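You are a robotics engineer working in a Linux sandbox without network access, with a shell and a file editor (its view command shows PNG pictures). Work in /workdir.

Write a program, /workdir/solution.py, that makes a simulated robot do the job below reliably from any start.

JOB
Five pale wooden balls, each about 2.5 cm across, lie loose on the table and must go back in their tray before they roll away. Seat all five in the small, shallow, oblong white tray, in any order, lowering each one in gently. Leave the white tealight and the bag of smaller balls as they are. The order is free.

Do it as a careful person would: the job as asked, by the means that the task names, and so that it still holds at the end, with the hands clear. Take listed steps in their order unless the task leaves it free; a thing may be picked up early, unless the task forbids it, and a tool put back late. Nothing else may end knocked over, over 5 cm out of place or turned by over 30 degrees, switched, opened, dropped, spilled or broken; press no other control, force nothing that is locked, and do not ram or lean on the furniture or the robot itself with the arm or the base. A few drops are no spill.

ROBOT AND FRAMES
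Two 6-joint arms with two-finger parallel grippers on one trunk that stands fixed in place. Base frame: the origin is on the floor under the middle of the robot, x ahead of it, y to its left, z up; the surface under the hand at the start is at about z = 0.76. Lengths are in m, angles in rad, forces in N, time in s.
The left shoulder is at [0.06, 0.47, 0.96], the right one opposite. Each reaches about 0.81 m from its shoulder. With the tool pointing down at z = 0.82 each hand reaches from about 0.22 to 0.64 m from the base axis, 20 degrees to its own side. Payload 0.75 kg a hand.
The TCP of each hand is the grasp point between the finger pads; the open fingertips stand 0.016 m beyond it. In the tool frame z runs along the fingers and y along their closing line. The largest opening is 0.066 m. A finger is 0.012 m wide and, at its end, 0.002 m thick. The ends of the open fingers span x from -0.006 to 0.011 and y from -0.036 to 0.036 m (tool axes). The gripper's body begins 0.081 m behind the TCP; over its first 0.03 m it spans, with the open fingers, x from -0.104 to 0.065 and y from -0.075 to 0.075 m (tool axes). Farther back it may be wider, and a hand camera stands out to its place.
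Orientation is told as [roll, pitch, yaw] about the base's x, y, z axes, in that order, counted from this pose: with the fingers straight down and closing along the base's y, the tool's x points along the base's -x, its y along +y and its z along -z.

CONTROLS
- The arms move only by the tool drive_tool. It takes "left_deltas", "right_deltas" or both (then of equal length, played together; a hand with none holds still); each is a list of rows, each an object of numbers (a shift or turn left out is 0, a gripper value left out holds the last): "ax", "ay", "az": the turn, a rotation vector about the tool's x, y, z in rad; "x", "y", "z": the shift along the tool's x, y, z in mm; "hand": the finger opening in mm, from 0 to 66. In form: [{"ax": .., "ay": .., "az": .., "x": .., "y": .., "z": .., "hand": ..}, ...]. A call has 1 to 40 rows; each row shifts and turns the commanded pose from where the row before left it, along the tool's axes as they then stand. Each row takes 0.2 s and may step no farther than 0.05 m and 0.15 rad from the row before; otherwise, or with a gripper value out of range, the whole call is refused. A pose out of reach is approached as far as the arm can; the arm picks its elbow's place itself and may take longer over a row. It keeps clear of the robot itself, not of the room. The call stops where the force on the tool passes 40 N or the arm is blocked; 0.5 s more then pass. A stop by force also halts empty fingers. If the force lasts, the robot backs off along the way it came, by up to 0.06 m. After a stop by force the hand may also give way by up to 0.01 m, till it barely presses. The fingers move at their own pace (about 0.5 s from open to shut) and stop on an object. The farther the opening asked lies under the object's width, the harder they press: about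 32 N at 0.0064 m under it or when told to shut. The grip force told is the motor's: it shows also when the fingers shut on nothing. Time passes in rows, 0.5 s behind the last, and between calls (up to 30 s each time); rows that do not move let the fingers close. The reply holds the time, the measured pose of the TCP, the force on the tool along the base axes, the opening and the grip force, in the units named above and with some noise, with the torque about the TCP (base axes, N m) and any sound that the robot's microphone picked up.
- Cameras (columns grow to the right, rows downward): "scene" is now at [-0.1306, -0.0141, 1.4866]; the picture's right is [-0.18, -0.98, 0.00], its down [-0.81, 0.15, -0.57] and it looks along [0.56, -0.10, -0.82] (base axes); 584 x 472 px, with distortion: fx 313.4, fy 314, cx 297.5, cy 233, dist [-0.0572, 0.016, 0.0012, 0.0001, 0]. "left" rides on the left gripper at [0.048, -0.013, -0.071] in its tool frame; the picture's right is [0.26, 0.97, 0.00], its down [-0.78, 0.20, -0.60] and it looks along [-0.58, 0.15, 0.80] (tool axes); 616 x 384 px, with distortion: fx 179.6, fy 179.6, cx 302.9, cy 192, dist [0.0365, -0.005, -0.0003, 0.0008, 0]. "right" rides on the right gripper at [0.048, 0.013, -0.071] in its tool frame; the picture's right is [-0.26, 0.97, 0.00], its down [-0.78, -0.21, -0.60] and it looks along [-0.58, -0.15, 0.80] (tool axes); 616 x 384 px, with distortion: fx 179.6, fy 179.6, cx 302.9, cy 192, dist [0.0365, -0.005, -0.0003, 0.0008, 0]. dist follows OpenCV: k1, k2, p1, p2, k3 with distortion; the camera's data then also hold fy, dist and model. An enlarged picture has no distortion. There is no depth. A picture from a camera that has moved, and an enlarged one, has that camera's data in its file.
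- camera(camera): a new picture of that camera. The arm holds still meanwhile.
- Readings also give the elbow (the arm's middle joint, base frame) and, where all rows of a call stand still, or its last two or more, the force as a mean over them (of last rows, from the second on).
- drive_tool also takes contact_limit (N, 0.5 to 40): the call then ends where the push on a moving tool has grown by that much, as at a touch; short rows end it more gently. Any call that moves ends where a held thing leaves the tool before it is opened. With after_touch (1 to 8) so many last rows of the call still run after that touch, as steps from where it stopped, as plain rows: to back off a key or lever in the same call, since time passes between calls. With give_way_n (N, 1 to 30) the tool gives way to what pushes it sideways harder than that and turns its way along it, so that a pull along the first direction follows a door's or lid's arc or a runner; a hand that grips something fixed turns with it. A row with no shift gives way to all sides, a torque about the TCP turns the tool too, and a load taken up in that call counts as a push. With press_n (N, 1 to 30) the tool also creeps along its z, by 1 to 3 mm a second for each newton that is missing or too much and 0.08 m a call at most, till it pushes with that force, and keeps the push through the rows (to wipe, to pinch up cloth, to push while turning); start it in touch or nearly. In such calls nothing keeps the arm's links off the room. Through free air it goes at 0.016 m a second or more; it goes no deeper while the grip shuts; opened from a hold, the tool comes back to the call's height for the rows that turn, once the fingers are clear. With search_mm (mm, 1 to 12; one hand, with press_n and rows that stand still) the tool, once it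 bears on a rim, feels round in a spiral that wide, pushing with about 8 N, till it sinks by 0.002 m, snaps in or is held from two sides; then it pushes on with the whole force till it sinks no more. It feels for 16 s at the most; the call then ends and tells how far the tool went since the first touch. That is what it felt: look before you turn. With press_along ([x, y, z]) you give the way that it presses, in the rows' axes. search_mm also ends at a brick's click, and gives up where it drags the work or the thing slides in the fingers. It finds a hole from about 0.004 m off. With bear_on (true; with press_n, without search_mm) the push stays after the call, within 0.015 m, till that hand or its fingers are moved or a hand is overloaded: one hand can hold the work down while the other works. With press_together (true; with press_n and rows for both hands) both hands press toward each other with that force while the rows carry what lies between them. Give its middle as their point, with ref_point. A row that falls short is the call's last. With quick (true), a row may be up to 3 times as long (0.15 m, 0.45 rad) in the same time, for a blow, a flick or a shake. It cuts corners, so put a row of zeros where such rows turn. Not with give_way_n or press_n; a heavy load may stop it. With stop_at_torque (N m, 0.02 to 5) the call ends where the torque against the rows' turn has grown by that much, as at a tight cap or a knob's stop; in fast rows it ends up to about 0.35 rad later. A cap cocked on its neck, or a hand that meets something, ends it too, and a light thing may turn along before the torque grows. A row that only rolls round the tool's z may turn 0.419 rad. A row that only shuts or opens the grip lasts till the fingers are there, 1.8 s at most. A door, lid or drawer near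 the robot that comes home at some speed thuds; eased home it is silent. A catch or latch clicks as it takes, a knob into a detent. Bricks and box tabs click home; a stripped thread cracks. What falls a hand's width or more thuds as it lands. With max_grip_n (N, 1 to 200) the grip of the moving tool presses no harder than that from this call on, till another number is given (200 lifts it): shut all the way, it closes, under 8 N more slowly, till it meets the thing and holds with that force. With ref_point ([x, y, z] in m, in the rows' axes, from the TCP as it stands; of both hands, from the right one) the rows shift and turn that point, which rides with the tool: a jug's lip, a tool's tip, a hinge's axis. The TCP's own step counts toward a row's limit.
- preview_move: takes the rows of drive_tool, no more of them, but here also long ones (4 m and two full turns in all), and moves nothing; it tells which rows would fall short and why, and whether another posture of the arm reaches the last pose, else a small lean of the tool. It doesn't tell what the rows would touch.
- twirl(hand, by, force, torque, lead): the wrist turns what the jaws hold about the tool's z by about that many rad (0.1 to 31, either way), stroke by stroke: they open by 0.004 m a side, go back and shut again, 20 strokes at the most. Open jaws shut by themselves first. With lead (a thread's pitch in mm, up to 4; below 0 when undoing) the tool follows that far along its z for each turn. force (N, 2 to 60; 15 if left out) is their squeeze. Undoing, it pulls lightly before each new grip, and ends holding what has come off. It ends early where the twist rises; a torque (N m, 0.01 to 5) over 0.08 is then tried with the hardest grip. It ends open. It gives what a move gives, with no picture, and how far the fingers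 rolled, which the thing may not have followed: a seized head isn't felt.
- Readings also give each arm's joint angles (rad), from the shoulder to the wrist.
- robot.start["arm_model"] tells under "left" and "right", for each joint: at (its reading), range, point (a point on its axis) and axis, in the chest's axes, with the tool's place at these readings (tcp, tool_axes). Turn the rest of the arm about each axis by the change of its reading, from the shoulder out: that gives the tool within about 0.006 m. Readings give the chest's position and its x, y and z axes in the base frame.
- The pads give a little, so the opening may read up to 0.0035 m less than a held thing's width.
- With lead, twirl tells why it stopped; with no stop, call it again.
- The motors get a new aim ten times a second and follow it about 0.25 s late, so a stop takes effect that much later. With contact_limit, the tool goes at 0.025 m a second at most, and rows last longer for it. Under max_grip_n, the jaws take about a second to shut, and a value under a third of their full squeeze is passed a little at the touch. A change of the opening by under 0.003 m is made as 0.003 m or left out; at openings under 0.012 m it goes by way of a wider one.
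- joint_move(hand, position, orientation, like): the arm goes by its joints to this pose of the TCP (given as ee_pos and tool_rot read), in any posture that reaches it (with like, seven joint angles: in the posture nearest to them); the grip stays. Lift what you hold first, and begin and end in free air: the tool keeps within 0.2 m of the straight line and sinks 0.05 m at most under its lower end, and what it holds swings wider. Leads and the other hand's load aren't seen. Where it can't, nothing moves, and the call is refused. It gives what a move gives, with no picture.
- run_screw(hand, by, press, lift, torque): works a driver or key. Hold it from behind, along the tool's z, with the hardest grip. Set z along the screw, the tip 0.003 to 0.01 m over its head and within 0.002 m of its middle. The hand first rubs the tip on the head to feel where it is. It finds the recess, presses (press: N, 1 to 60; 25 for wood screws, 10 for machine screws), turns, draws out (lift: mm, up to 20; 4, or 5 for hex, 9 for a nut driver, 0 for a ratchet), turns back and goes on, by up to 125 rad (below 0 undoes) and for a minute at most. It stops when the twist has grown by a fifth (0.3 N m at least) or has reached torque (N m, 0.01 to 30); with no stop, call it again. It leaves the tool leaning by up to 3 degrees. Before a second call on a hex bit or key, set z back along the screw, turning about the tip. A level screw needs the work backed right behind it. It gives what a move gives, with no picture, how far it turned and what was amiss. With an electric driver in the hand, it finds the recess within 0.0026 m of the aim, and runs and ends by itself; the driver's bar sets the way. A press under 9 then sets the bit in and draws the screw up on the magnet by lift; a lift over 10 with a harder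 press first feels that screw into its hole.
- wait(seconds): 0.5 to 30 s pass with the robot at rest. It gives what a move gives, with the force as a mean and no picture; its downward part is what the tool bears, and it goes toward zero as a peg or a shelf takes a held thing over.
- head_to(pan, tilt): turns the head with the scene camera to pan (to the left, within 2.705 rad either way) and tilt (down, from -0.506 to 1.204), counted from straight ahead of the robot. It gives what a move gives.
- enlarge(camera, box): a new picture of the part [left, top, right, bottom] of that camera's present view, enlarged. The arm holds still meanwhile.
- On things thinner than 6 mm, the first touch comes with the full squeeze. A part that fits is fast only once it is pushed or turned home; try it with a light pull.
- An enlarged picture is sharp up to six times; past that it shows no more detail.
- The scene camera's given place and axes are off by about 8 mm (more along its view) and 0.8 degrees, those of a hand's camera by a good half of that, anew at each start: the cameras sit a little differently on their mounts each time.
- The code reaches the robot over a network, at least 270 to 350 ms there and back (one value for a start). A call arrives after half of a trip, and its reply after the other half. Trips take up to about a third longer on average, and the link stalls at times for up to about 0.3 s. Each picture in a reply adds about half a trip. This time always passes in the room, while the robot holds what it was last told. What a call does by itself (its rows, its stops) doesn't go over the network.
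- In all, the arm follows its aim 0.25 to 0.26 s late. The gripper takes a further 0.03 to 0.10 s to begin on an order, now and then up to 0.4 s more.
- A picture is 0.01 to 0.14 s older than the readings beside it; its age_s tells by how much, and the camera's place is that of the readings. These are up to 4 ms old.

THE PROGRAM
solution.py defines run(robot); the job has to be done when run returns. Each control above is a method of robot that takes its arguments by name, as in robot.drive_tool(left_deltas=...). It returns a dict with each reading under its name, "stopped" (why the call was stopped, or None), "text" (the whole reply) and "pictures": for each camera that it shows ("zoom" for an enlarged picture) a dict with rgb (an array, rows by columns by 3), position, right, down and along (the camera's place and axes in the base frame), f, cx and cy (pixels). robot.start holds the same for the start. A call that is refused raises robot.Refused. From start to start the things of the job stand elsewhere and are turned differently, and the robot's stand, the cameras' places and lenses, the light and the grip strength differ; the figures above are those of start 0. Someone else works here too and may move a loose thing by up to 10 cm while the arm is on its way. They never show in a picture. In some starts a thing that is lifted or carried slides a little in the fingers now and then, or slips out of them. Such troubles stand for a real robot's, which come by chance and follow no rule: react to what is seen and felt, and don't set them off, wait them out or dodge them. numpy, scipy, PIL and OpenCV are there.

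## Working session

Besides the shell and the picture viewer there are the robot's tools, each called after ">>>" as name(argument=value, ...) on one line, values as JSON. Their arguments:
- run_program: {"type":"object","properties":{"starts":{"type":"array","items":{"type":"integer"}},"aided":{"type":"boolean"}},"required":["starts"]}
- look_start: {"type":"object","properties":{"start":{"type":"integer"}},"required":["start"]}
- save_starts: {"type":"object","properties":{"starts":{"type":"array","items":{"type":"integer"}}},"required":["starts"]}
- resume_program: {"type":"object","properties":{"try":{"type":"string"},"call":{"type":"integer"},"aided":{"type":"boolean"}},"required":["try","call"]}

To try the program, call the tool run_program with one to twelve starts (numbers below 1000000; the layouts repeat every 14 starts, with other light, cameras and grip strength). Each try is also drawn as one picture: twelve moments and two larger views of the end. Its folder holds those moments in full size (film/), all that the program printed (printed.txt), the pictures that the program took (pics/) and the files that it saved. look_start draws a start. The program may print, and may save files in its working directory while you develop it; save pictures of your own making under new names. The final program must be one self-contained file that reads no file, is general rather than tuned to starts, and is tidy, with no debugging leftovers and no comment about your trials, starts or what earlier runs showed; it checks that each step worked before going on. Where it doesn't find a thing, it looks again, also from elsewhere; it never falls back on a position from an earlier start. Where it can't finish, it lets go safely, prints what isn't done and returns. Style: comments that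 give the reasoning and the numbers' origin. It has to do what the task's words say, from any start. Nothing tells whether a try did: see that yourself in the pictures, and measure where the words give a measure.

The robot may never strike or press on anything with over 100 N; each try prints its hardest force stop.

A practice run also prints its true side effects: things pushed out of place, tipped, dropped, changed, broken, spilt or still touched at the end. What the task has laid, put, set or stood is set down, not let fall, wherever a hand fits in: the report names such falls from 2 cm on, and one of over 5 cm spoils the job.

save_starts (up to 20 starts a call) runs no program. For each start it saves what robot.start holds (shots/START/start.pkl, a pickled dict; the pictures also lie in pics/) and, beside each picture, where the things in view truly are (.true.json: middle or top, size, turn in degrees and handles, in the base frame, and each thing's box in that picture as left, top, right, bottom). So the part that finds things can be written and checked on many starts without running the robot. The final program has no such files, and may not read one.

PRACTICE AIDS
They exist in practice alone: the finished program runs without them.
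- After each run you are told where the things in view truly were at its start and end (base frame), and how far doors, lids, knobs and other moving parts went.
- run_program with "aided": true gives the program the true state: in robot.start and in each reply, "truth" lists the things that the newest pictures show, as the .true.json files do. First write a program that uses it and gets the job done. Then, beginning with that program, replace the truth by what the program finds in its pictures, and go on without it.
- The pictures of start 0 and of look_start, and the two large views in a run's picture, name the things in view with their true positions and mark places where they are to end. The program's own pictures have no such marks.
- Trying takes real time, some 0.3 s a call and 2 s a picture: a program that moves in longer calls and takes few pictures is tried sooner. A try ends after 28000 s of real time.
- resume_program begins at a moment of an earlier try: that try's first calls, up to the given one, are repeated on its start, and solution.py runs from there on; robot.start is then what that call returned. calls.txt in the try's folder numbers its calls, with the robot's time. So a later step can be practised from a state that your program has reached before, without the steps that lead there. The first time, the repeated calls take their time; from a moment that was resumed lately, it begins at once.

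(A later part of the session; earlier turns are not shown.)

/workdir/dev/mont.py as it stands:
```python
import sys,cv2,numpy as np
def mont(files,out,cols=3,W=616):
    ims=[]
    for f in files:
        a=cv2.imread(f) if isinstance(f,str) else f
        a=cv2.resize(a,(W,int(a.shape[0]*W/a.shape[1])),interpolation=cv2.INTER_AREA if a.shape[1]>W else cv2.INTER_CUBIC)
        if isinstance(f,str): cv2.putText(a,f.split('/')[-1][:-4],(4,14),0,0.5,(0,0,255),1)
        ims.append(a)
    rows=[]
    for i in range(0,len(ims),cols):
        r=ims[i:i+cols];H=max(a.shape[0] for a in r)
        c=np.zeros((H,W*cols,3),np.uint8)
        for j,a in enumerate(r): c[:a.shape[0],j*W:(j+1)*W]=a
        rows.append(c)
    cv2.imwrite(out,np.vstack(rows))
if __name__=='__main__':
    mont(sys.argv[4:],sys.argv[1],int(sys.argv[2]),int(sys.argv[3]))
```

View /workdir/runs/010_start52/film.png

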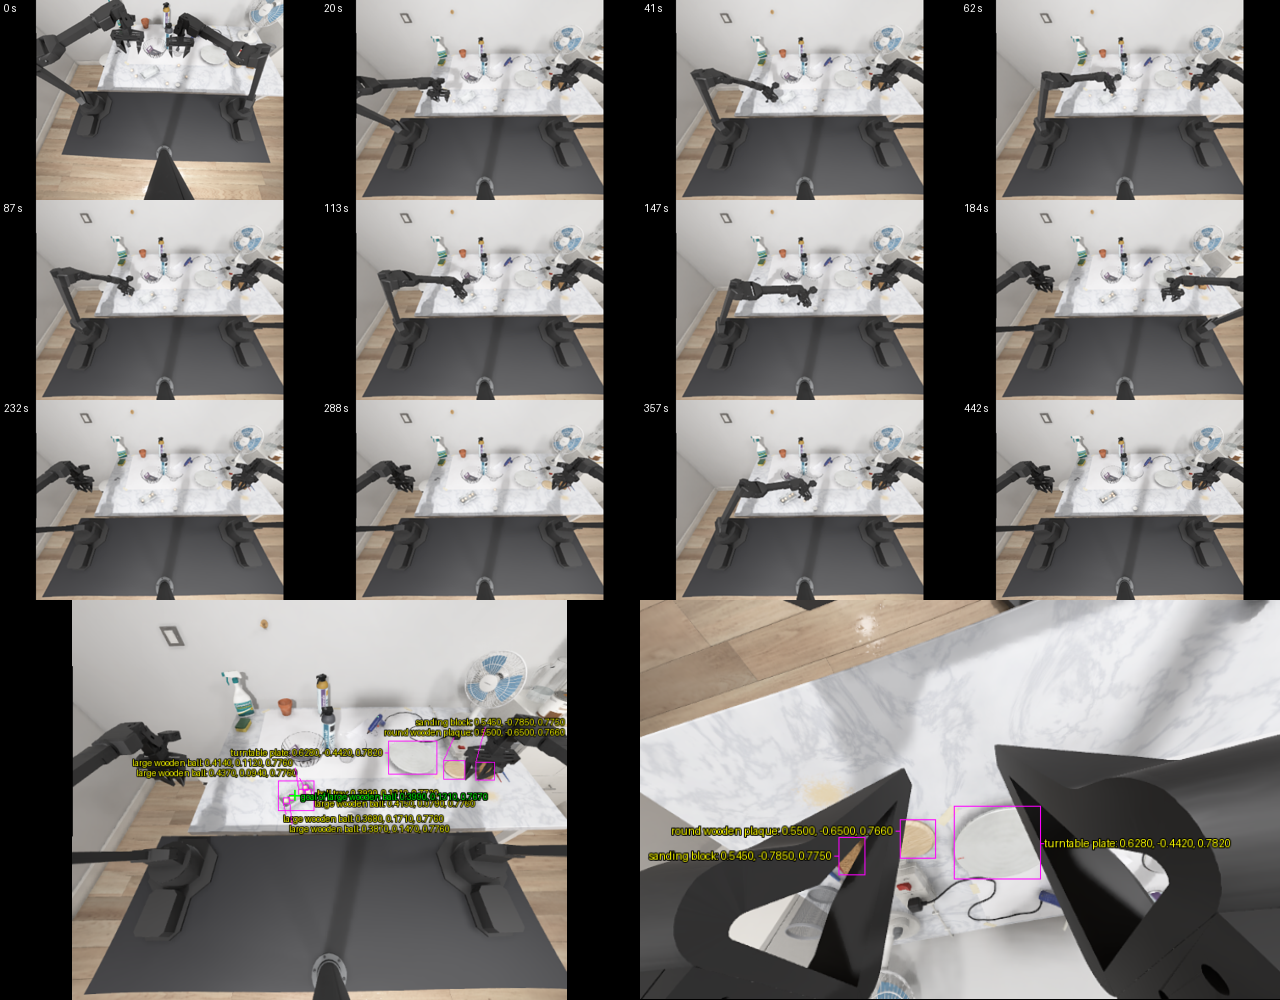

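>>> run_program(starts=[32,19,20,50,23,25,40,41,27,11,38,16], aided=true)

```text
start 32: the program did not end by itself; ended at 250 s after 163 calls; force stops 0; side effects: none; picture: runs/011_start32/film.png
truly, at the start (base frame, m): large wooden ball middle [0.457, 0.055, 0.772], turned 128.0 degrees; ball tray middle [0.429, -0.186, 0.772], turned 17.0 degrees; large wooden ball middle [0.288, 0.074, 0.772], turned 81.0 degrees; large wooden ball middle [0.482, -0.278, 0.772], turned -111.0 degrees; large wooden ball middle [0.299, -0.31, 0.772], turned -9.0 degrees; large wooden ball middle [0.324, 0.021, 0.772], turned 85.0 degrees; turntable plate middle [0.628, -0.342, 0.782], turned to 0.0 degrees (shut 0.0, open 360.0); tealight middle [0.285, -0.262, 0.768], turned -90.0 degrees; round wooden plaque middle [0.55, -0.55, 0.766], turned -70.0 degrees; flared bowl middle [0.64, -0.01, 0.807], turned -90.0 degrees; ribbed bowl middle [0.638, 0.202, 0.804], turned -90.0 degrees; black can trigger middle [0.721, 0.113, 0.96], turned to -0.0 degrees (shut 0.0, open 17.0); bag of wooden balls middle [0.646, 0.222, 0.776], its own corners [[0.58, 0.18, 0.774], [0.643, 0.145, 0.77], [0.707, 0.253, 0.802], [0.643, 0.289, 0.805]], 86% lying open; outlet switch middle [0.672, -0.611, 0.798], turned to 14.0 degrees (shut -14.0, open 14.0); black spray paint can middle [0.726, 0.082, 0.874], turned -81.0 degrees; sanding block middle [0.545, -0.685, 0.775], turned -15.0 degrees
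truly, at the end (base frame, m): large wooden ball middle [0.457, 0.055, 0.772], turned 128.0 degrees; ball tray middle [0.433, -0.183, 0.772], turned 16.0 degrees; large wooden ball middle [0.46, -0.178, 0.776], turned 66.0 degrees; large wooden ball middle [0.483, -0.168, 0.776], turned -111.0 degrees; large wooden ball middle [0.411, -0.192, 0.776], turned -35.0 degrees; large wooden ball middle [0.384, -0.195, 0.776], turned 48.0 degrees; tealight middle [0.285, -0.262, 0.768], turned -90.0 degrees; round wooden plaque middle [0.55, -0.55, 0.766], turned -70.0 degrees; sanding block middle [0.545, -0.685, 0.775], turned -15.0 degrees; turntable plate middle [0.628, -0.342, 0.782], turned to 0.0 degrees (shut 0.0, open 360.0); outlet switch middle [0.672, -0.611, 0.798], turned to 14.0 degrees (shut -14.0, open 14.0)
truly, parts that move: turntable plate turns from 0 (shut) to 360 (open) degrees: 0 at the start, 0 to 0 on the way, 0 at the end; black can trigger turns from 0 (shut) to 17 (open) degrees: -0 at the start, -0 to -0 on the way, -0 at the end; outlet switch turns from -14 (shut) to 14 (open) degrees: 14 at the start, 14 to 14 on the way, 14 at the end; loaded glue stick slides from 0 (shut) to 100 (open) mm: 30 at the start, 30 to 30 on the way, 30 at the end

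start 19: the program ran to its end; ended at 299 s after 203 calls; force stops 0; side effects: none; picture: runs/011_start19/film.png
truly, at the start (base frame, m): large wooden ball middle [0.477, 0.149, 0.772], turned -23.0 degrees; ball tray middle [0.449, 0.002, 0.772], turned 98.0 degrees; large wooden ball middle [0.379, 0.173, 0.772], turned 131.0 degrees; large wooden ball middle [0.431, -0.241, 0.772], turned 48.0 degrees; large wooden ball middle [0.38, -0.313, 0.772], turned -67.0 degrees; large wooden ball middle [0.351, -0.051, 0.772], turned -39.0 degrees; tealight middle [0.354, -0.14, 0.768], turned -90.0 degrees; flared bowl middle [0.64, -0.01, 0.807], turned -90.0 degrees; black can trigger middle [0.721, 0.113, 0.96], turned to -0.0 degrees (shut 0.0, open 17.0); turntable plate middle [0.628, -0.342, 0.782], turned to 0.0 degrees (shut 0.0, open 360.0); ribbed bowl middle [0.638, 0.202, 0.804], turned -90.0 degrees; black spray paint can middle [0.726, 0.082, 0.874], turned -81.0 degrees; bag of wooden balls middle [0.646, 0.222, 0.776], its own corners [[0.58, 0.18, 0.774], [0.643, 0.145, 0.77], [0.707, 0.253, 0.802], [0.643, 0.289, 0.805]], 86% lying open
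truly, at the end (base frame, m): large wooden ball middle [0.445, -0.003, 0.776], turned -23.0 degrees; ball tray middle [0.444, 0.001, 0.772], turned 98.0 degrees; large wooden ball middle [0.443, 0.055, 0.776], turned 93.0 degrees; large wooden ball middle [0.432, 0.026, 0.776], turned 50.0 degrees; large wooden ball middle [0.458, -0.025, 0.776], turned -17.0 degrees; large wooden ball middle [0.456, -0.051, 0.776], turned 1.0 degrees; round wooden plaque middle [0.55, -0.55, 0.766], turned -70.0 degrees; sanding block middle [0.545, -0.685, 0.775], turned -15.0 degrees; turntable plate middle [0.628, -0.342, 0.782], turned to 0.0 degrees (shut 0.0, open 360.0); tealight middle [0.354, -0.14, 0.768], turned -90.0 degrees; outlet switch middle [0.672, -0.611, 0.798], turned to 14.0 degrees (shut -14.0, open 14.0)
truly, parts that move: black can trigger turns from 0 (shut) to 17 (open) degrees: -0 at the start, -0 to -0 on the way, -0 at the end; turntable plate turns from 0 (shut) to 360 (open) degrees: 0 at the start, 0 to 0 on the way, 0 at the end; outlet switch turns from -14 (shut) to 14 (open) degrees: 14 at the start, 14 to 14 on the way, 14 at the end; wire stand turns from 0 (shut) to 60 (open) degrees: -0 at the start, -0 to -0 on the way, -0 at the end; glue gun trigger turns from 0 (shut) to 18 (open) degrees: -0 at the start, -0 to -0 on the way, -0 at the end; loaded glue stick slides from 0 (shut) to 100 (open) mm: 30 at the start, 30 to 30 on the way, 30 at the end
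All five balls lie in the tray.

start 20: the program did not end by itself; ended at 303 s after 197 calls; force stops 0; side effects: none; picture: runs/011_start20/film.png
truly, at the start (base frame, m): large wooden ball middle [0.325, -0.089, 0.772], turned 170.0 degrees; ball tray middle [0.433, -0.069, 0.772], turned -170.0 degrees; large wooden ball middle [0.338, 0.124, 0.772], turned -70.0 degrees; large wooden ball middle [0.452, -0.384, 0.772], turned 32.0 degrees; large wooden ball middle [0.364, -0.449, 0.772], turned 29.0 degrees; large wooden ball middle [0.298, 0.041, 0.772], turned -111.0 degrees; tealight middle [0.285, -0.242, 0.768], turned -90.0 degrees; turntable plate middle [0.628, -0.342, 0.782], turned to 0.0 degrees (shut 0.0, open 360.0); round wooden plaque middle [0.55, -0.55, 0.766], turned -70.0 degrees; flared bowl middle [0.64, -0.01, 0.807], turned -90.0 degrees
truly, at the end (base frame, m): large wooden ball middle [0.411, -0.074, 0.776], turned 175.0 degrees; ball tray middle [0.43, -0.072, 0.772], turned -170.0 degrees; large wooden ball middle [0.445, -0.054, 0.776], turned -87.0 degrees; large wooden ball middle [0.484, -0.056, 0.776], turned 36.0 degrees; large wooden ball middle [0.463, -0.077, 0.776], turned 85.0 degrees; large wooden ball middle [0.381, -0.079, 0.776], turned -159.0 degrees; tealight middle [0.285, -0.242, 0.768], turned -90.0 degrees; round wooden plaque middle [0.55, -0.55, 0.766], turned -70.0 degrees; sanding block middle [0.545, -0.685, 0.775], turned -15.0 degrees; turntable plate middle [0.628, -0.342, 0.782], turned to 0.0 degrees (shut 0.0, open 360.0); outlet switch middle [0.672, -0.61, 0.798], turned to 14.0 degrees (shut -14.0, open 14.0)
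truly, parts that move: turntable plate turns from 0 (shut) to 360 (open) degrees: 0 at the start, 0 to 0 on the way, 0 at the end; outlet switch turns from -14 (shut) to 14 (open) degrees: 14 at the start, 14 to 14 on the way, 14 at the end; wire stand turns from 0 (shut) to 60 (open) degrees: -0 at the start, -0 to -0 on the way, -0 at the end; glue gun trigger turns from 0 (shut) to 18 (open) degrees: -0 at the start, -0 to -0 on the way, -0 at the end

start 50: the program ran to its end; ended at 725 s after 450 calls; force stops 0; side effects: none; picture: runs/011_start50/film.png
truly, at the start (base frame, m): large wooden ball middle [0.459, 0.175, 0.772], turned 68.0 degrees; ball tray middle [0.413, 0.053, 0.772], turned 60.0 degrees; large wooden ball middle [0.429, 0.345, 0.772], turned 59.0 degrees; large wooden ball middle [0.445, -0.123, 0.772], turned -54.0 degrees; large wooden ball middle [0.295, -0.1, 0.772], turned -34.0 degrees; large wooden ball middle [0.27, 0.092, 0.772], turned -130.0 degrees; tealight middle [0.285, -0.031, 0.768], turned -90.0 degrees; ribbed bowl middle [0.638, 0.202, 0.804], turned -90.0 degrees; bag of wooden balls middle [0.646, 0.223, 0.776], its own corners [[0.58, 0.18, 0.774], [0.643, 0.145, 0.77], [0.707, 0.253, 0.802], [0.643, 0.289, 0.805]], 86% lying open; black can trigger middle [0.721, 0.113, 0.96], turned to -0.0 degrees (shut 0.0, open 17.0); flared bowl middle [0.64, -0.01, 0.807], turned -90.0 degrees; black spray paint can middle [0.726, 0.083, 0.874], turned -81.0 degrees
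truly, at the end (base frame, m): large wooden ball middle [0.396, 0.028, 0.776], turned 55.0 degrees; ball tray middle [0.417, 0.041, 0.772], turned 60.0 degrees; large wooden ball middle [0.457, 0.086, 0.776], turned -47.0 degrees; large wooden ball middle [0.395, -0.005, 0.776], turned -42.0 degrees; large wooden ball middle [0.421, 0.082, 0.776], turned -2.0 degrees; large wooden ball middle [0.438, 0.062, 0.776], turned -149.0 degrees; round wooden plaque middle [0.55, -0.55, 0.766], turned -70.0 degrees; sanding block middle [0.545, -0.685, 0.775], turned -15.0 degrees; turntable plate middle [0.628, -0.342, 0.782], turned to 0.0 degrees (shut 0.0, open 360.0); outlet switch middle [0.672, -0.61, 0.798], turned to 14.0 degrees (shut -14.0, open 14.0)
truly, parts that move: black can trigger turns from 0 (shut) to 17 (open) degrees: -0 at the start, -0 to -0 on the way, -0 at the end; turntable plate turns from 0 (shut) to 360 (open) degrees: 0 at the start, 0 to 0 on the way, 0 at the end; outlet switch turns from -14 (shut) to 14 (open) degrees: 14 at the start, 14 to 14 on the way, 14 at the end; wire stand turns from 0 (shut) to 60 (open) degrees: -0 at the start, -0 to -0 on the way, -0 at the end; glue gun trigger turns from 0 (shut) to 18 (open) degrees: -0 at the start, -0 to -0 on the way, -0 at the end
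Looking again: something is in the way under the ball.
Looking again: something is in the way under the ball.
Looking again: something is in the way under the ball.
Looking again: something is in the way under the ball.
Looking again: something is in the way under the ball.
Looking again: something is in the way under the ball.
Looking again: something is in the way under the ball.
Looking again: the tray is no longer where it was.
All five balls lie in the tray.

start 23: the program ran to its end; ended at 290 s after 198 calls; force stops 0; side effects: none; picture: runs/011_start23/film.png
truly, at the start (base frame, m): large wooden ball middle [0.445, 0.066, 0.772], turned -30.0 degrees; ball tray middle [0.422, -0.05, 0.772], turned -90.0 degrees; large wooden ball middle [0.305, 0.221, 0.772], turned 158.0 degrees; large wooden ball middle [0.427, -0.163, 0.772], turned -174.0 degrees; large wooden ball middle [0.408, -0.218, 0.772], turned 113.0 degrees; large wooden ball middle [0.328, -0.014, 0.772], turned 52.0 degrees; tealight middle [0.322, -0.14, 0.768], turned -90.0 degrees; ribbed bowl middle [0.638, 0.202, 0.804], turned -90.0 degrees; flared bowl middle [0.64, -0.01, 0.807], turned -90.0 degrees; black can trigger middle [0.721, 0.113, 0.96], turned to -0.0 degrees (shut 0.0, open 17.0); turntable plate middle [0.628, -0.342, 0.782], turned to 0.0 degrees (shut 0.0, open 360.0); bag of wooden balls middle [0.646, 0.222, 0.776], its own corners [[0.58, 0.18, 0.774], [0.643, 0.145, 0.77], [0.707, 0.253, 0.802], [0.643, 0.289, 0.805]], 86% lying open; black spray paint can middle [0.726, 0.082, 0.874], turned -81.0 degrees
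truly, at the end (base frame, m): large wooden ball middle [0.422, -0.036, 0.776], turned -37.0 degrees; ball tray middle [0.413, -0.055, 0.772], turned -90.0 degrees; large wooden ball middle [0.423, 0.002, 0.776], turned 123.0 degrees; large wooden ball middle [0.396, -0.089, 0.776], turned 134.0 degrees; large wooden ball middle [0.403, -0.013, 0.776], turned 97.0 degrees; large wooden ball middle [0.421, -0.103, 0.776], turned 76.0 degrees; round wooden plaque middle [0.55, -0.55, 0.766], turned -70.0 degrees; sanding block middle [0.545, -0.685, 0.775], turned -15.0 degrees; turntable plate middle [0.628, -0.342, 0.782], turned to 0.0 degrees (shut 0.0, open 360.0); tealight middle [0.322, -0.14, 0.768], turned -90.0 degrees; outlet switch middle [0.672, -0.611, 0.798], turned to 14.0 degrees (shut -14.0, open 14.0)
truly, parts that move: black can trigger turns from 0 (shut) to 17 (open) degrees: -0 at the start, -0 to -0 on the way, -0 at the end; turntable plate turns from 0 (shut) to 360 (open) degrees: 0 at the start, 0 to 0 on the way, 0 at the end; outlet switch turns from -14 (shut) to 14 (open) degrees: 14 at the start, 14 to 14 on the way, 14 at the end; wire stand turns from 0 (shut) to 60 (open) degrees: -0 at the start, -0 to -0 on the way, -0 at the end; glue gun trigger turns from 0 (shut) to 18 (open) degrees: -0 at the start, -0 to -0 on the way, -0 at the end
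All five balls lie in the tray.

start 25: the program ran to its end; ended at 317 s after 200 calls; force stops 0; side effects: none; picture: runs/011_start25/film.png
truly, at the start (base frame, m): large wooden ball middle [0.435, 0.075, 0.772], turned 28.0 degrees; ball tray middle [0.4, -0.06, 0.772], turned 8.0 degrees; large wooden ball middle [0.434, 0.166, 0.772], turned 165.0 degrees; large wooden ball middle [0.463, -0.211, 0.772], turned -150.0 degrees; large wooden ball middle [0.323, -0.319, 0.772], turned 156.0 degrees; large wooden ball middle [0.278, 0.01, 0.772], turned 60.0 degrees; tealight middle [0.365, -0.14, 0.768], turned -90.0 degrees; flared bowl middle [0.64, -0.01, 0.807], turned -90.0 degrees; black can trigger middle [0.721, 0.113, 0.96], turned to -0.0 degrees (shut 0.0, open 17.0); ribbed bowl middle [0.638, 0.202, 0.804], turned -90.0 degrees; bag of wooden balls middle [0.646, 0.222, 0.776], its own corners [[0.58, 0.18, 0.774], [0.643, 0.145, 0.77], [0.707, 0.253, 0.802], [0.643, 0.289, 0.805]], 86% lying open; black spray paint can middle [0.726, 0.082, 0.874], turned -81.0 degrees
truly, at the end (base frame, m): large wooden ball middle [0.389, -0.055, 0.776], turned 3.0 degrees; ball tray middle [0.399, -0.066, 0.772], turned 8.0 degrees; large wooden ball middle [0.378, -0.086, 0.776], turned 143.0 degrees; large wooden ball middle [0.457, -0.058, 0.776], turned -152.0 degrees; large wooden ball middle [0.425, -0.062, 0.776], turned 178.0 degrees; large wooden ball middle [0.345, -0.071, 0.776], turned 14.0 degrees; round wooden plaque middle [0.55, -0.55, 0.766], turned -70.0 degrees; sanding block middle [0.545, -0.685, 0.775], turned -15.0 degrees; tealight middle [0.365, -0.14, 0.768], turned -90.0 degrees; turntable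 plate middle [0.628, -0.342, 0.782], turned to 0.0 degrees (shut 0.0, open 360.0); outlet switch middle [0.672, -0.611, 0.798], turned to 14.0 degrees (shut -14.0, open 14.0)
truly, parts that move: black can trigger turns from 0 (shut) to 17 (open) degrees: -0 at the start, -0 to -0 on the way, -0 at the end; turntable plate turns from 0 (shut) to 360 (open) degrees: 0 at the start, 0 to 0 on the way, 0 at the end; outlet switch turns from -14 (shut) to 14 (open) degrees: 14 at the start, 14 to 14 on the way, 14 at the end; wire stand turns from 0 (shut) to 60 (open) degrees: -0 at the start, -0 to -0 on the way, -0 at the end; glue gun trigger turns from 0 (shut) to 18 (open) degrees: -0 at the start, -0 to -0 on the way, -0 at the end; loaded glue stick slides from 0 (shut) to 100 (open) mm: 30 at the start, 30 to 30 on the way, 30 at the end
All five balls lie in the tray.

start 40: the program ran to its end; ended at 299 s after 201 calls; force stops 0; side effects: none; picture: runs/011_start40/film.png
truly, at the start (base frame, m): large wooden ball middle [0.372, 0.192, 0.772], turned -123.0 degrees; ball tray middle [0.437, 0.065, 0.772], turned -67.0 degrees; large wooden ball middle [0.278, 0.083, 0.772], turned 123.0 degrees; large wooden ball middle [0.39, -0.3, 0.772], turned 144.0 degrees; large wooden ball middle [0.343, -0.198, 0.772], turned -15.0 degrees; large wooden ball middle [0.29, -0.01, 0.772], turned -176.0 degrees; tealight middle [0.285, -0.125, 0.768], turned -90.0 degrees; flared bowl middle [0.64, -0.11, 0.807], turned -90.0 degrees; ribbed bowl middle [0.638, 0.102, 0.804], turned -90.0 degrees; bag of wooden balls middle [0.646, 0.122, 0.776], its own corners [[0.58, 0.08, 0.774], [0.643, 0.045, 0.77], [0.707, 0.153, 0.802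], [0.643, 0.189, 0.805]], 86% lying open; black can trigger middle [0.721, 0.013, 0.96], turned to -0.0 degrees (shut 0.0, open 17.0)
truly, at the end (base frame, m): large wooden ball middle [0.419, 0.115, 0.776], turned -151.0 degrees; ball tray middle [0.439, 0.062, 0.772], turned -66.0 degrees; large wooden ball middle [0.442, 0.031, 0.776], turned 166.0 degrees; large wooden ball middle [0.415, 0.08, 0.776], turned 156.0 degrees; large wooden ball middle [0.45, 0.06, 0.776], turned -6.0 degrees; large wooden ball middle [0.463, 0.014, 0.776], turned -173.0 degrees; round wooden plaque middle [0.55, -0.65, 0.766], turned -70.0 degrees; turntable plate middle [0.628, -0.442, 0.782], turned to 0.0 degrees (shut 0.0, open 360.0); tealight middle [0.285, -0.125, 0.768], turned -90.0 degrees; sanding block middle [0.545, -0.785, 0.775], turned -15.0 degrees
truly, parts that move: black can trigger turns from 0 (shut) to 17 (open) degrees: -0 at the start, -0 to -0 on the way, -0 at the end; turntable plate turns from 0 (shut) to 360 (open) degrees: 0 at the start, 0 to 0 on the way, 0 at the end
All five balls lie in the tray.

start 41: the program ran to its end; ended at 348 s after 215 calls; force stops 0; side effects: none; picture: runs/011_start41/film.png
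truly, at the start (base frame, m): large wooden ball middle [0.382, 0.183, 0.772], turned 93.0 degrees; ball tray middle [0.435, -0.036, 0.772], turned 100.0 degrees; large wooden ball middle [0.41, 0.238, 0.772], turned 73.0 degrees; large wooden ball middle [0.449, -0.317, 0.772], turned 50.0 degrees; large wooden ball middle [0.318, -0.139, 0.772], turned 142.0 degrees; large wooden ball middle [0.345, -0.017, 0.772], turned 106.0 degrees; tealight middle [0.316, -0.19, 0.768], turned -90.0 degrees; ribbed bowl middle [0.638, 0.152, 0.804], turned -90.0 degrees; bag of wooden balls middle [0.646, 0.172, 0.776], its own corners [[0.58, 0.13, 0.774], [0.643, 0.095, 0.77], [0.707, 0.203, 0.802], [0.643, 0.239, 0.805]], 86% lying open; black can trigger middle [0.721, 0.063, 0.96], turned to -0.0 degrees (shut 0.0, open 17.0); flared bowl middle [0.64, -0.06, 0.807], turned -90.0 degrees; black spray paint can middle [0.726, 0.032, 0.874], turned -81.0 degrees
truly, at the end (base frame, m): large wooden ball middle [0.428, -0.025, 0.776], turned 97.0 degrees; ball tray middle [0.428, -0.033, 0.772], turned 99.0 degrees; large wooden ball middle [0.427, 0.019, 0.776], turned 26.0 degrees; large wooden ball middle [0.409, -0.006, 0.776], turned 49.0 degrees; large wooden ball middle [0.437, -0.059, 0.776], turned 152.0 degrees; large wooden ball middle [0.439, -0.087, 0.776], turned 143.0 degrees; round wooden plaque middle [0.55, -0.6, 0.766], turned -70.0 degrees; tealight middle [0.316, -0.19, 0.768], turned -90.0 degrees; turntable plate middle [0.628, -0.392, 0.782], turned to 0.0 degrees (shut 0.0, open 360.0); sanding block middle [0.545, -0.735, 0.775], turned -15.0 degrees
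truly, parts that move: black can trigger turns from 0 (shut) to 17 (open) degrees: -0 at the start, -0 to -0 on the way, -0 at the end; turntable plate turns from 0 (shut) to 360 (open) degrees: 0 at the start, 0 to 0 on the way, 0 at the end; wire stand turns from 0 (shut) to 60 (open) degrees: -0 at the start, -0 to -0 on the way, -0 at the end; glue gun trigger turns from 0 (shut) to 18 (open) degrees: -0 at the start, -0 to -0 on the way, -0 at the end; outlet switch turns from -14 (shut) to 14 (open) degrees: 14 at the start, 14 to 14 on the way, 14 at the end; loaded glue stick slides from 0 (shut) to 100 (open) mm: 30 at the start, 30 to 30 on the way, 30 at the end
Looking again: something is in the way under the ball.
All five balls lie in the tray.

start 27: the program ran to its end; ended at 341 s after 217 calls; force stops 0; side effects: none; picture: runs/011_start27/film.png
truly, at the start (base frame, m): large wooden ball middle [0.382, 0.183, 0.772], turned 93.0 degrees; ball tray middle [0.435, -0.036, 0.772], turned 100.0 degrees; large wooden ball middle [0.41, 0.238, 0.772], turned 73.0 degrees; large wooden ball middle [0.449, -0.317, 0.772], turned 50.0 degrees; large wooden ball middle [0.318, -0.139, 0.772], turned 142.0 degrees; large wooden ball middle [0.345, -0.017, 0.772], turned 106.0 degrees; tealight middle [0.316, -0.19, 0.768], turned -90.0 degrees; flared bowl middle [0.64, -0.06, 0.807], turned -90.0 degrees; ribbed bowl middle [0.638, 0.152, 0.804], turned -90.0 degrees; black can trigger middle [0.721, 0.063, 0.96], turned to -0.0 degrees (shut 0.0, open 17.0); turntable plate middle [0.628, -0.392, 0.782], turned to 0.0 degrees (shut 0.0, open 360.0); bag of wooden balls middle [0.646, 0.173, 0.776], its own corners [[0.58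, 0.13, 0.774], [0.643, 0.095, 0.77], [0.707, 0.203, 0.802], [0.643, 0.239, 0.805]], 86% lying open; black spray paint can middle [0.726, 0.033, 0.874], turned -81.0 degrees
truly, at the end (base frame, m): large wooden ball middle [0.425, 0.02, 0.776], turned 52.0 degrees; ball tray middle [0.436, -0.031, 0.772], turned 101.0 degrees; large wooden ball middle [0.451, -0.021, 0.776], turned 114.0 degrees; large wooden ball middle [0.444, -0.051, 0.776], turned 92.0 degrees; large wooden ball middle [0.423, -0.01, 0.776], turned 138.0 degrees; large wooden ball middle [0.443, -0.084, 0.776], turned 140.0 degrees; round wooden plaque middle [0.55, -0.6, 0.766], turned -70.0 degrees; tealight middle [0.316, -0.19, 0.768], turned -90.0 degrees; turntable plate middle [0.628, -0.392, 0.782], turned to 0.0 degrees (shut 0.0, open 360.0); sanding block middle [0.545, -0.735, 0.775], turned -15.0 degrees
truly, parts that move: black can trigger turns from 0 (shut) to 17 (open) degrees: -0 at the start, -0 to -0 on the way, -0 at the end; turntable plate turns from 0 (shut) to 360 (open) degrees: 0 at the start, 0 to 0 on the way, 0 at the end; wire stand turns from 0 (shut) to 60 (open) degrees: -0 at the start, -0 to -0 on the way, -0 at the end; glue gun trigger turns from 0 (shut) to 18 (open) degrees: -0 at the start, -0 to -0 on the way, -0 at the end; loaded glue stick slides from 0 (shut) to 100 (open) mm: 30 at the start, 30 to 30 on the way, 30 at the end; outlet switch turns from -14 (shut) to 14 (open) degrees: 14 at the start, 14 to 14 on the way, 14 at the end
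Looking again: something is in the way under the ball.
All five balls lie in the tray.

start 11: the program ran to its end; ended at 307 s after 209 calls; force stops 0; side effects: none; picture: runs/011_start11/film.png
truly, at the start (base frame, m): large wooden ball middle [0.435, 0.075, 0.772], turned 28.0 degrees; ball tray middle [0.4, -0.06, 0.772], turned 8.0 degrees; large wooden ball middle [0.434, 0.166, 0.772], turned 165.0 degrees; large wooden ball middle [0.463, -0.211, 0.772], turned -150.0 degrees; large wooden ball middle [0.323, -0.319, 0.772], turned 156.0 degrees; large wooden ball middle [0.278, 0.01, 0.772], turned 60.0 degrees; tealight middle [0.365, -0.14, 0.768], turned -90.0 degrees; black can trigger middle [0.721, 0.113, 0.96], turned to -0.0 degrees (shut 0.0, open 17.0); turntable plate middle [0.628, -0.342, 0.782], turned to 0.0 degrees (shut 0.0, open 360.0); flared bowl middle [0.64, -0.01, 0.807], turned -90.0 degrees; ribbed bowl middle [0.638, 0.202, 0.804], turned -90.0 degrees; black spray paint can middle [0.726, 0.082, 0.874], turned -81.0 degrees; bag of wooden balls middle [0.646, 0.222, 0.776], its own corners [[0.58, 0.18, 0.774], [0.643, 0.145, 0.77], [0.707, 0.253, 0.802], [0.643, 0.289, 0.805]], 86% lying open
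truly, at the end (base frame, m): large wooden ball middle [0.376, -0.08, 0.776], turned 20.0 degrees; ball tray middle [0.396, -0.068, 0.772], turned 8.0 degrees; large wooden ball middle [0.392, -0.056, 0.776], turned 117.0 degrees; large wooden ball middle [0.453, -0.054, 0.776], turned -163.0 degrees; large wooden ball middle [0.429, -0.062, 0.776], turned 176.0 degrees; large wooden ball middle [0.345, -0.069, 0.776], turned 13.0 degrees; round wooden plaque middle [0.55, -0.55, 0.766], turned -70.0 degrees; sanding block middle [0.545, -0.685, 0.775], turned -15.0 degrees; turntable plate middle [0.628, -0.342, 0.782], turned to 0.0 degrees (shut 0.0, open 360.0); tealight middle [0.365, -0.14, 0.768], turned -90.0 degrees; outlet switch middle [0.672, -0.611, 0.798], turned to 14.0 degrees (shut -14.0, open 14.0)
truly, parts that move: black can trigger turns from 0 (shut) to 17 (open) degrees: -0 at the start, -0 to -0 on the way, -0 at the end; turntable plate turns from 0 (shut) to 360 (open) degrees: 0 at the start, 0 to 0 on the way, 0 at the end; outlet switch turns from -14 (shut) to 14 (open) degrees: 14 at the start, 14 to 14 on the way, 14 at the end; wire stand turns from 0 (shut) to 60 (open) degrees: -0 at the start, -0 to -0 on the way, -0 at the end; glue gun trigger turns from 0 (shut) to 18 (open) degrees: -0 at the start, -0 to -0 on the way, -0 at the end; loaded glue stick slides from 0 (shut) to 100 (open) mm: 30 at the start, 30 to 30 on the way, 30 at the end
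All five balls lie in the tray.

start 38: the program ran to its end; ended at 418 s after 270 calls; force stops 0; side effects: none; picture: runs/011_start38/film.png
truly, at the start (base frame, m): large wooden ball middle [0.362, 0.252, 0.772], turned 140.0 degrees; ball tray middle [0.399, 0.138, 0.772], turned -53.0 degrees; large wooden ball middle [0.423, 0.297, 0.772], turned -159.0 degrees; large wooden ball middle [0.488, -0.114, 0.772], turned -177.0 degrees; large wooden ball middle [0.366, -0.173, 0.772], turned 112.0 degrees; large wooden ball middle [0.295, -0.013, 0.772], turned 144.0 degrees; tealight middle [0.285, -0.098, 0.768], turned -90.0 degrees; flared bowl middle [0.64, -0.11, 0.807], turned -90.0 degrees; ribbed bowl middle [0.638, 0.102, 0.804], turned -90.0 degrees; bag of wooden balls middle [0.646, 0.123, 0.776], its own corners [[0.58, 0.08, 0.774], [0.643, 0.045, 0.77], [0.707, 0.153, 0.802], [0.643, 0.189, 0.805]], 86% lying open; black can trigger middle [0.721, 0.013, 0.96], turned to -0.0 degrees (shut 0.0, open 17.0); black spray paint can middle [0.726, -0.017, 0.874], turned -81.0 degrees
truly, at the end (base frame, m): large wooden ball middle [0.43, 0.092, 0.776], turned 117.0 degrees; ball tray middle [0.398, 0.126, 0.772], turned -54.0 degrees; large wooden ball middle [0.367, 0.173, 0.776], turned -180.0 degrees; large wooden ball middle [0.384, 0.15, 0.776], turned -167.0 degrees; large wooden ball middle [0.407, 0.076, 0.776], turned -151.0 degrees; large wooden ball middle [0.415, 0.114, 0.776], turned 146.0 degrees; round wooden plaque middle [0.55, -0.65, 0.766], turned -70.0 degrees; turntable plate middle [0.628, -0.442, 0.782], turned to 0.0 degrees (shut 0.0, open 360.0); sanding block middle [0.545, -0.785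, 0.775], turned -15.0 degrees
truly, parts that move: black can trigger turns from 0 (shut) to 17 (open) degrees: -0 at the start, -0 to -0 on the way, -0 at the end; turntable plate turns from 0 (shut) to 360 (open) degrees: 0 at the start, 0 to 0 on the way, 0 at the end; wire stand turns from 0 (shut) to 60 (open) degrees: -0 at the start, -0 to -0 on the way, -0 at the end; glue gun trigger turns from 0 (shut) to 18 (open) degrees: -0 at the start, -0 to -0 on the way, -0 at the end
All five balls lie in the tray.

start 16: the program ran to its end; ended at 401 s after 248 calls; force stops 0; side effects: none; picture: runs/011_start16/film.png
truly, at the start (base frame, m): large wooden ball middle [0.471, 0.112, 0.772], turned 26.0 degrees; ball tray middle [0.421, -0.072, 0.772], turned 85.0 degrees; large wooden ball middle [0.257, 0.109, 0.772], turned 146.0 degrees; large wooden ball middle [0.471, -0.282, 0.772], turned -48.0 degrees; large wooden ball middle [0.372, -0.188, 0.772], turned 99.0 degrees; large wooden ball middle [0.302, -0.027, 0.772], turned 114.0 degrees; tealight middle [0.285, -0.165, 0.768], turned -90.0 degrees; flared bowl middle [0.64, -0.21, 0.807], turned -90.0 degrees; ribbed bowl middle [0.638, 0.002, 0.804], turned -90.0 degrees; bag of wooden balls middle [0.646, 0.022, 0.776], its own corners [[0.58, -0.02, 0.774], [0.643, -0.055, 0.77], [0.707, 0.053, 0.802], [0.643, 0.089, 0.805]], 86% lying open; black can trigger middle [0.721, -0.087, 0.96], turned to -0.0 degrees (shut 0.0, open 17.0); black spray paint can middle [0.726, -0.118, 0.874], turned -81.0 degrees; turntable plate middle [0.628, -0.542, 0.782], turned to 0.0 degrees (shut 0.0, open 360.0)
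truly, at the end (base frame, m): large wooden ball middle [0.439, -0.059, 0.776], turned -49.0 degrees; ball tray middle [0.42, -0.073, 0.772], turned 85.0 degrees; large wooden ball middle [0.412, -0.046, 0.776], turned 110.0 degrees; large wooden ball middle [0.426, -0.017, 0.776], turned 2.0 degrees; large wooden ball middle [0.415, -0.091, 0.776], turned 124.0 degrees; large wooden ball middle [0.418, -0.121, 0.776], turned 132.0 degrees; turntable plate middle [0.628, -0.542, 0.782], turned to 0.0 degrees (shut 0.0, open 360.0); tealight middle [0.285, -0.165, 0.768], turned -90.0 degrees; round wooden plaque middle [0.55, -0.75, 0.766], turned -70.0 degrees
truly, parts that move: black can trigger turns from 0 (shut) to 17 (open) degrees: -0 at the start, -0 to -0 on the way, -0 at the end; turntable plate turns from 0 (shut) to 360 (open) degrees: 0 at the start, 0 to 0 on the way, 0 at the end; wire stand turns from 0 (shut) to 60 (open) degrees: -0 at the start, -0 to -0 on the way, -0 at the end; glue gun trigger turns from 0 (shut) to 18 (open) degrees: -0 at the start, -0 to -0 on the way, -0 at the end
Looking again: the tray is no longer where it was.
All five balls lie in the tray.
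```

```bash
cd /workdir; df -h /workdir | tail -1; for s in 32 20; do ls -la runs/011_start$s; cat runs/011_start$s/printed.txt; tail -4 runs/011_start$s/calls.txt | cut -c1-300; done; ls -la runs/011_start50; dmesg 2>/dev/null | tail -5; cat /sys/fs/cgroup/memory.events /sys/fs/cgroup/memory.peak /sys/fs/cgroup/memory.max 2>/dev/null
```

```text
/dev/vda        252G  3.1G   79G   4% /
total 1220
drwxr-xr-x  4 agent agent    4096 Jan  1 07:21 .
drwxr-xr-x 33 agent agent    4096 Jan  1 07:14 ..
-rw-r--r--  1 agent agent    3372 Jan  1  1970 calls.txt
drwxr-xr-x  2 agent agent    4096 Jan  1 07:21 film
-rw-r--r--  1 agent agent 1167063 Jan  1  1970 film.png
drwxr-xr-x  2 agent agent    4096 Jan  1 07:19 pics
-rw-r--r--  1 agent agent       0 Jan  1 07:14 printed.txt
-rw-r--r--  1 agent agent   59470 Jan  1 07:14 solution.py
160 245.1 s drive_tool
161 248.2 s drive_tool
162 248.5 s enlarge
163 250.1 s enlarge
total 1244
drwxr-xr-x  4 agent agent    4096 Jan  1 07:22 .
drwxr-xr-x 33 agent agent    4096 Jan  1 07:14 ..
-rw-r--r--  1 agent agent    4116 Jan  1  1970 calls.txt
drwxr-xr-x  2 agent agent    4096 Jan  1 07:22 film
-rw-r--r--  1 agent agent 1187807 Jan  1  1970 film.png
drwxr-xr-x  2 agent agent    4096 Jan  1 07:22 pics
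-rw-r--r--  1 agent agent       0 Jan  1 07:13 printed.txt
-rw-r--r--  1 agent agent   59470 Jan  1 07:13 solution.py
194 295.6 s drive_tool
195 300.7 s drive_tool
196 301.0 s enlarge
197 302.4 s enlarge
total 62696
drwxr-xr-x  4 agent agent     4096 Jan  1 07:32 .
drwxr-xr-x 33 agent agent     4096 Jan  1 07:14 ..
-rw-r--r--  1 agent agent     9591 Jan  1  1970 calls.txt
drwxr-xr-x  2 agent agent     4096 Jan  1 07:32 film
-rw-r--r--  1 agent agent  1192702 Jan  1  1970 film.png
-rw-r--r--  1 agent agent    39498 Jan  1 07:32 log.txt
drwxr-xr-x  2 agent agent    20480 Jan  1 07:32 pics
-rw-r--r--  1 agent agent      468 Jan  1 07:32 printed.txt
-rw-r--r--  1 agent agent    59470 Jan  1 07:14 solution.py
-rw-r--r--  1 agent agent 62841723 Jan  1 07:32 views.pkl
```

```bash
cd /workdir; for s in 011_start50 011_start41 011_start27 010_start52; do echo == $s; grep -B9 "PRINT Looking again: something" runs/$s/log.txt | grep -vE "^--|carry" | cut -c1-200 | head -42; done
```

```text
== 011_start50
sight_tray [v32] [ True  True] vs expected [11.9, 10.9, 0.3] 1.5 err [9.3, 15.3, -1.2] 0.7 ev [(15, 0.76), (0, 0), (12, 0.85), (11, 0.66)] balls []
sight_tray [v33] [ True  True] vs expected [0.7, 5.6, -0.4] -2.1 err [10.0, 20.9, -1.5] -1.5 ev [(15, 0.6), (0, 0), (12, 0.83), (14, 0.66)] balls []
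check_held [v34] [1.1, 0.0, 6.2]
    78 112.1 lower left 3 [0.4482, 0.1216, 0.8064] F8 0.0232 18.9  | off [0.4, 0.9, -1.0] 0.2
    79 113.7 lower left 4 [0.4486, 0.1219, 0.7991] F10 0.0232 19.3  | off [0.8, 1.1, 1.7] 0.2
    80 115.5 lower left 5 [0.451, 0.1192, 0.7989] F21 0.0232 19.3  | off [3.0, -1.6, 10.7] 1.0
    81 116.6 lower left 1 [0.4508, 0.1191, 0.799] F8 0.0232 19.0 
PRINT Looking again: something is in the way under the ball.
sight_tray [v40] [ True  True] vs expected [10.2, 13.8, 0.3] -1.4 err [7.7, 18.1, -1.2] -2.6 ev [(15, 0.7), (0, 0), (14, 0.76), (12, 0.65)] balls []
sight_tray [v41] [ True  True] vs expected [1.9, 3.0, -1.0] 0.3 err [9.6, 21.1, -2.2] -2.3 ev [(15, 0.57), (0, 0), (11, 0.78), (13, 0.66)] balls []
check_held [v42] [1.1, 0.0, 6.1]
    94 140.9 lower left 2 [0.4514, 0.117, 0.8085] F7 0.0232 19.0  | off [1.2, -0.6, 1.2] 0.4
    95 142.7 lower left 5 [0.4505, 0.1193, 0.7991] F10 0.0232 18.5  | off [0.4, 1.7, 1.8] 0.4
    96 144.5 lower left 5 [0.455, 0.1144, 0.7991] F24 0.0232 19.5  | off [4.8, -3.3, 10.9] 1.1
    97 145.6 lower left 1 [0.4546, 0.1144, 0.7993] F13 0.0232 18.5 
PRINT Looking again: something is in the way under the ball.
sight_tray [v60] [ True  True] vs expected [10.1, 10.5, 0.3] 0.6 err [7.6, 14.4, -1.3] -0.8 ev [(15, 0.75), (0, 0), (13, 0.88), (11, 0.71)] balls []
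sight_tray [v61] [ True  True] vs expected [1.2, 4.7, -1.1] -1.8 err [8.8, 19.1, -2.5] -2.6 ev [(15, 0.56), (0, 0), (12, 0.84), (15, 0.72)] balls []
check_held [v62] [0.8, 0.0, 7.1]
    142 216.2 lower left 3 [0.453, 0.1111, 0.808] F7 0.0232 18.7  | off [0.3, -0.8, -0.1] 0.3
    143 218.1 lower left 5 [0.4543, 0.1121, 0.7997] F8 0.0232 19.2  | off [1.6, 0.2, 1.6] 0.1
    144 219.9 lower left 5 [0.4562, 0.1093, 0.799] F20 0.0232 19.1  | off [3.4, -2.8, 10.1] 1.3
    145 221.0 lower left 1 [0.4562, 0.1091, 0.799] F16 0.0232 18.6 
PRINT Looking again: something is in the way under the ball.
sight_tray [v68] [ True  True] vs expected [2.2, 2.8, -0.2] 2.1 err [9.8, 16.8, -1.9] 1.4 ev [(15, 0.63), (0, 0), (9, 0.74), (7, 0.5)] balls []
sight_tray [v69] [ True  True] vs expected [-0.7, 2.5, -0.0] -3.2 err [9.0, 19.3, -1.9] -1.9 ev [(15, 0.62), (0, 0), (11, 0.81), (14, 0.65)] balls []
check_held [v70] [0.7, 0.0, 6.6]
    158 255.2 lower left 3 [0.4542, 0.1111, 0.8064] F8 0.0232 19.3  | off [0.8, -1.6, -1.2] 0.2
    159 256.7 lower left 3 [0.453, 0.1135, 0.7995] F8 0.0232 18.7  | off [-0.3, 0.8, 1.9] 0.2
    160 258.5 lower left 5 [0.4567, 0.1095, 0.7991] F19 0.0232 19.0  | off [3.2, -3.2, 10.6] 1.1
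    161 259.5 lower left 1 [0.4564, 0.1096, 0.7992] F13 0.0232 19.1 
PRINT Looking again: something is in the way under the ball.
sight_tray [v88] [ True  True] vs expected [0.5, -1.7, 0.9] 2.6 err [10.1, 15.7, -0.8] 1.7 ev [(15, 0.66), (0, 0), (9, 0.75), (7, 0.46)] balls []
sight_tray [v89] [ True  True] vs expected [-1.3, 4.4, -0.2] -4.4 err [8.9, 20.1, -1.0] -2.7 ev [(15, 0.59), (0, 0), (11, 0.78), (13, 0.6)] balls []
check_held [v90] [0.7, 0.0, 6.9]
    207 332.3 lower left 3 [0.4559, 0.1102, 0.8054] F8 0.0232 18.6  | off [-0.7, 0.2, -2.5] 0.6
    208 334.0 lower left 4 [0.458, 0.1093, 0.7997] F5 0.0232 17.9  | off [1.3, -0.7, 1.9] 0.7
    209 335.8 lower left 5 [0.4593, 0.1073, 0.7989] F19 0.0232 18.7  | off [2.6, -3.0, 10.2] 1.2
    210 336.8 lower left 1 [0.4588, 0.1074, 0.799] F5 0.0232 18.7 
PRINT Looking again: something is in the way under the ball.
sight_tray [v96] [ True  True] vs expected [-0.2, 1.2, 0.3] 2.6 err [9.8, 16.4, -1.5] 1.8 ev [(15, 0.66), (0, 0), (9, 0.7), (7, 0.52)] balls []
sight_tray [v97] [ True  True] vs expected [-1.1, 2.6, -0.2] -2.8 err [8.7, 19.0, -1.7] -1.0 ev [(15, 0.67), (0, 0), (11, 0.54), (13, 0.66)] balls []
== 011_start41
sight_tray [v32] [ True  True] vs expected [1.9, -15.9, 1.0] 1.3 err [-0.5, -9.0, 0.7] 1.3 ev [(3, 0.74), (15, 0.58), (17, 0.78), (17, 0.7)] balls [[67.0, -5.8]]
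sight_tray [v33] [ True  True] vs expected [1.4, -5.4, -0.6] -0.1 err [0.9, -14.4, 0.1] 1.2 ev [(0, 0), (15, 0.49), (11, 0.65), (14, 0.63)] balls []
check_held [v34] [3.1, -0.0, 6.3]
    78 115.8 lower right 3 [0.4422, -0.0985, 0.8122] F24 0.0231 18.4  | off [0.9, 0.3, 2.5] 0.1
    79 117.9 lower right 6 [0.4422, -0.099, 0.8016] F13 0.0231 18.1  | off [0.9, -0.2, 1.9] 0.4
    80 119.8 lower right 5 [0.4429, -0.0978, 0.8015] F19 0.0231 18.3  | off [1.6, 1.0, 10.8] 0.7
    81 120.9 lower right 1 [0.4427, -0.0977, 0.8017] F9 0.0231 17.8 
PRINT Looking again: something is in the way under the ball.
== 011_start27
sight_tray [v16] [ True  True] vs expected [-6.5, -0.2, -0.2] -4.8 err [-8.0, 1.1, -1.1] -4.7 ev [(15, 0.99), (0, 0), (11, 1.0), (16, 0.95)] balls []
sight_tray [v17] [ True  True] vs expected [-0.8, -1.5, -0.0] 0.1 err [-8.8, -0.3, -1.1] -4.5 ev [(15, 0.94), (0, 0), (7, 1.0), (11, 0.97)] balls []
check_held [v18] [1.1, 0.0, 6.6]
    37 53.5 lower left 3 [0.4236, 0.0203, 0.806] F16 0.0232 18.9  | off [-1.6, 3.2, -4.0] 0.8
    38 55.2 lower left 4 [0.4273, 0.0115, 0.8048] F9 0.0232 18.6  | off [1.6, -6.2, 4.7] 1.1
    39 56.3 lower left 1 [0.4274, 0.0114, 0.8048] F5 0.0232 18.4 
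PRINT Looking again: something is in the way under the ball.
== 010_start52
sight_tray [v101] [ True  True] vs expected [-0.3, -0.2, -0.0] -4.0 err [-3.2, -3.6, 1.7] -2.9 ev [(15, 0.99), (7, 0.85), (6, 0.96), (34, 0.36)] balls [[53.4, 2.0], [-51.4, -3.8], [22.9, 0.5]]
sight_tray [v102] [ True  True] vs expected [2.4, 1.9, 0.6] 1.0 err [-0.8, -1.7, 2.2] -1.9 ev [(0, 0), (13, 0.96), (14, 0.99), (13, 0.99)] balls [[-50.9, -1.8], [22.2, 1.2], [-21.7, 0.9], [52.7, 1.1]]
check_held [v103] [1.4, 0.0, 6.1]
    258 387.7 lower left 3 [0.4087, 0.086, 0.8126] F10 0.0234 17.7  | off [1.8, -0.9, 1.7] 0.4
    259 389.6 lower left 5 [0.4048, 0.0894, 0.7957] F11 0.0234 17.7  | off [-1.9, 2.7, -5.3] 0.7
    260 391.1 lower left 3 [0.4088, 0.0853, 0.7959] F17 0.0231 17.7  | off [1.9, -1.6, 4.0] 0.4
    261 392.1 lower left 1 [0.4093, 0.0848, 0.7961] F8 0.0231 17.6 
PRINT Looking again: something is in the way under the ball.
```

```bash
cd /workdir/dev; rm -rf ../runs/*/pics; python3 vw.py 011_start50 16 32 33 40 68 69; cp ../tmp.png a.png; python3 vw.py 011_start41 16 17 32 33
```

```text
(no output)
```

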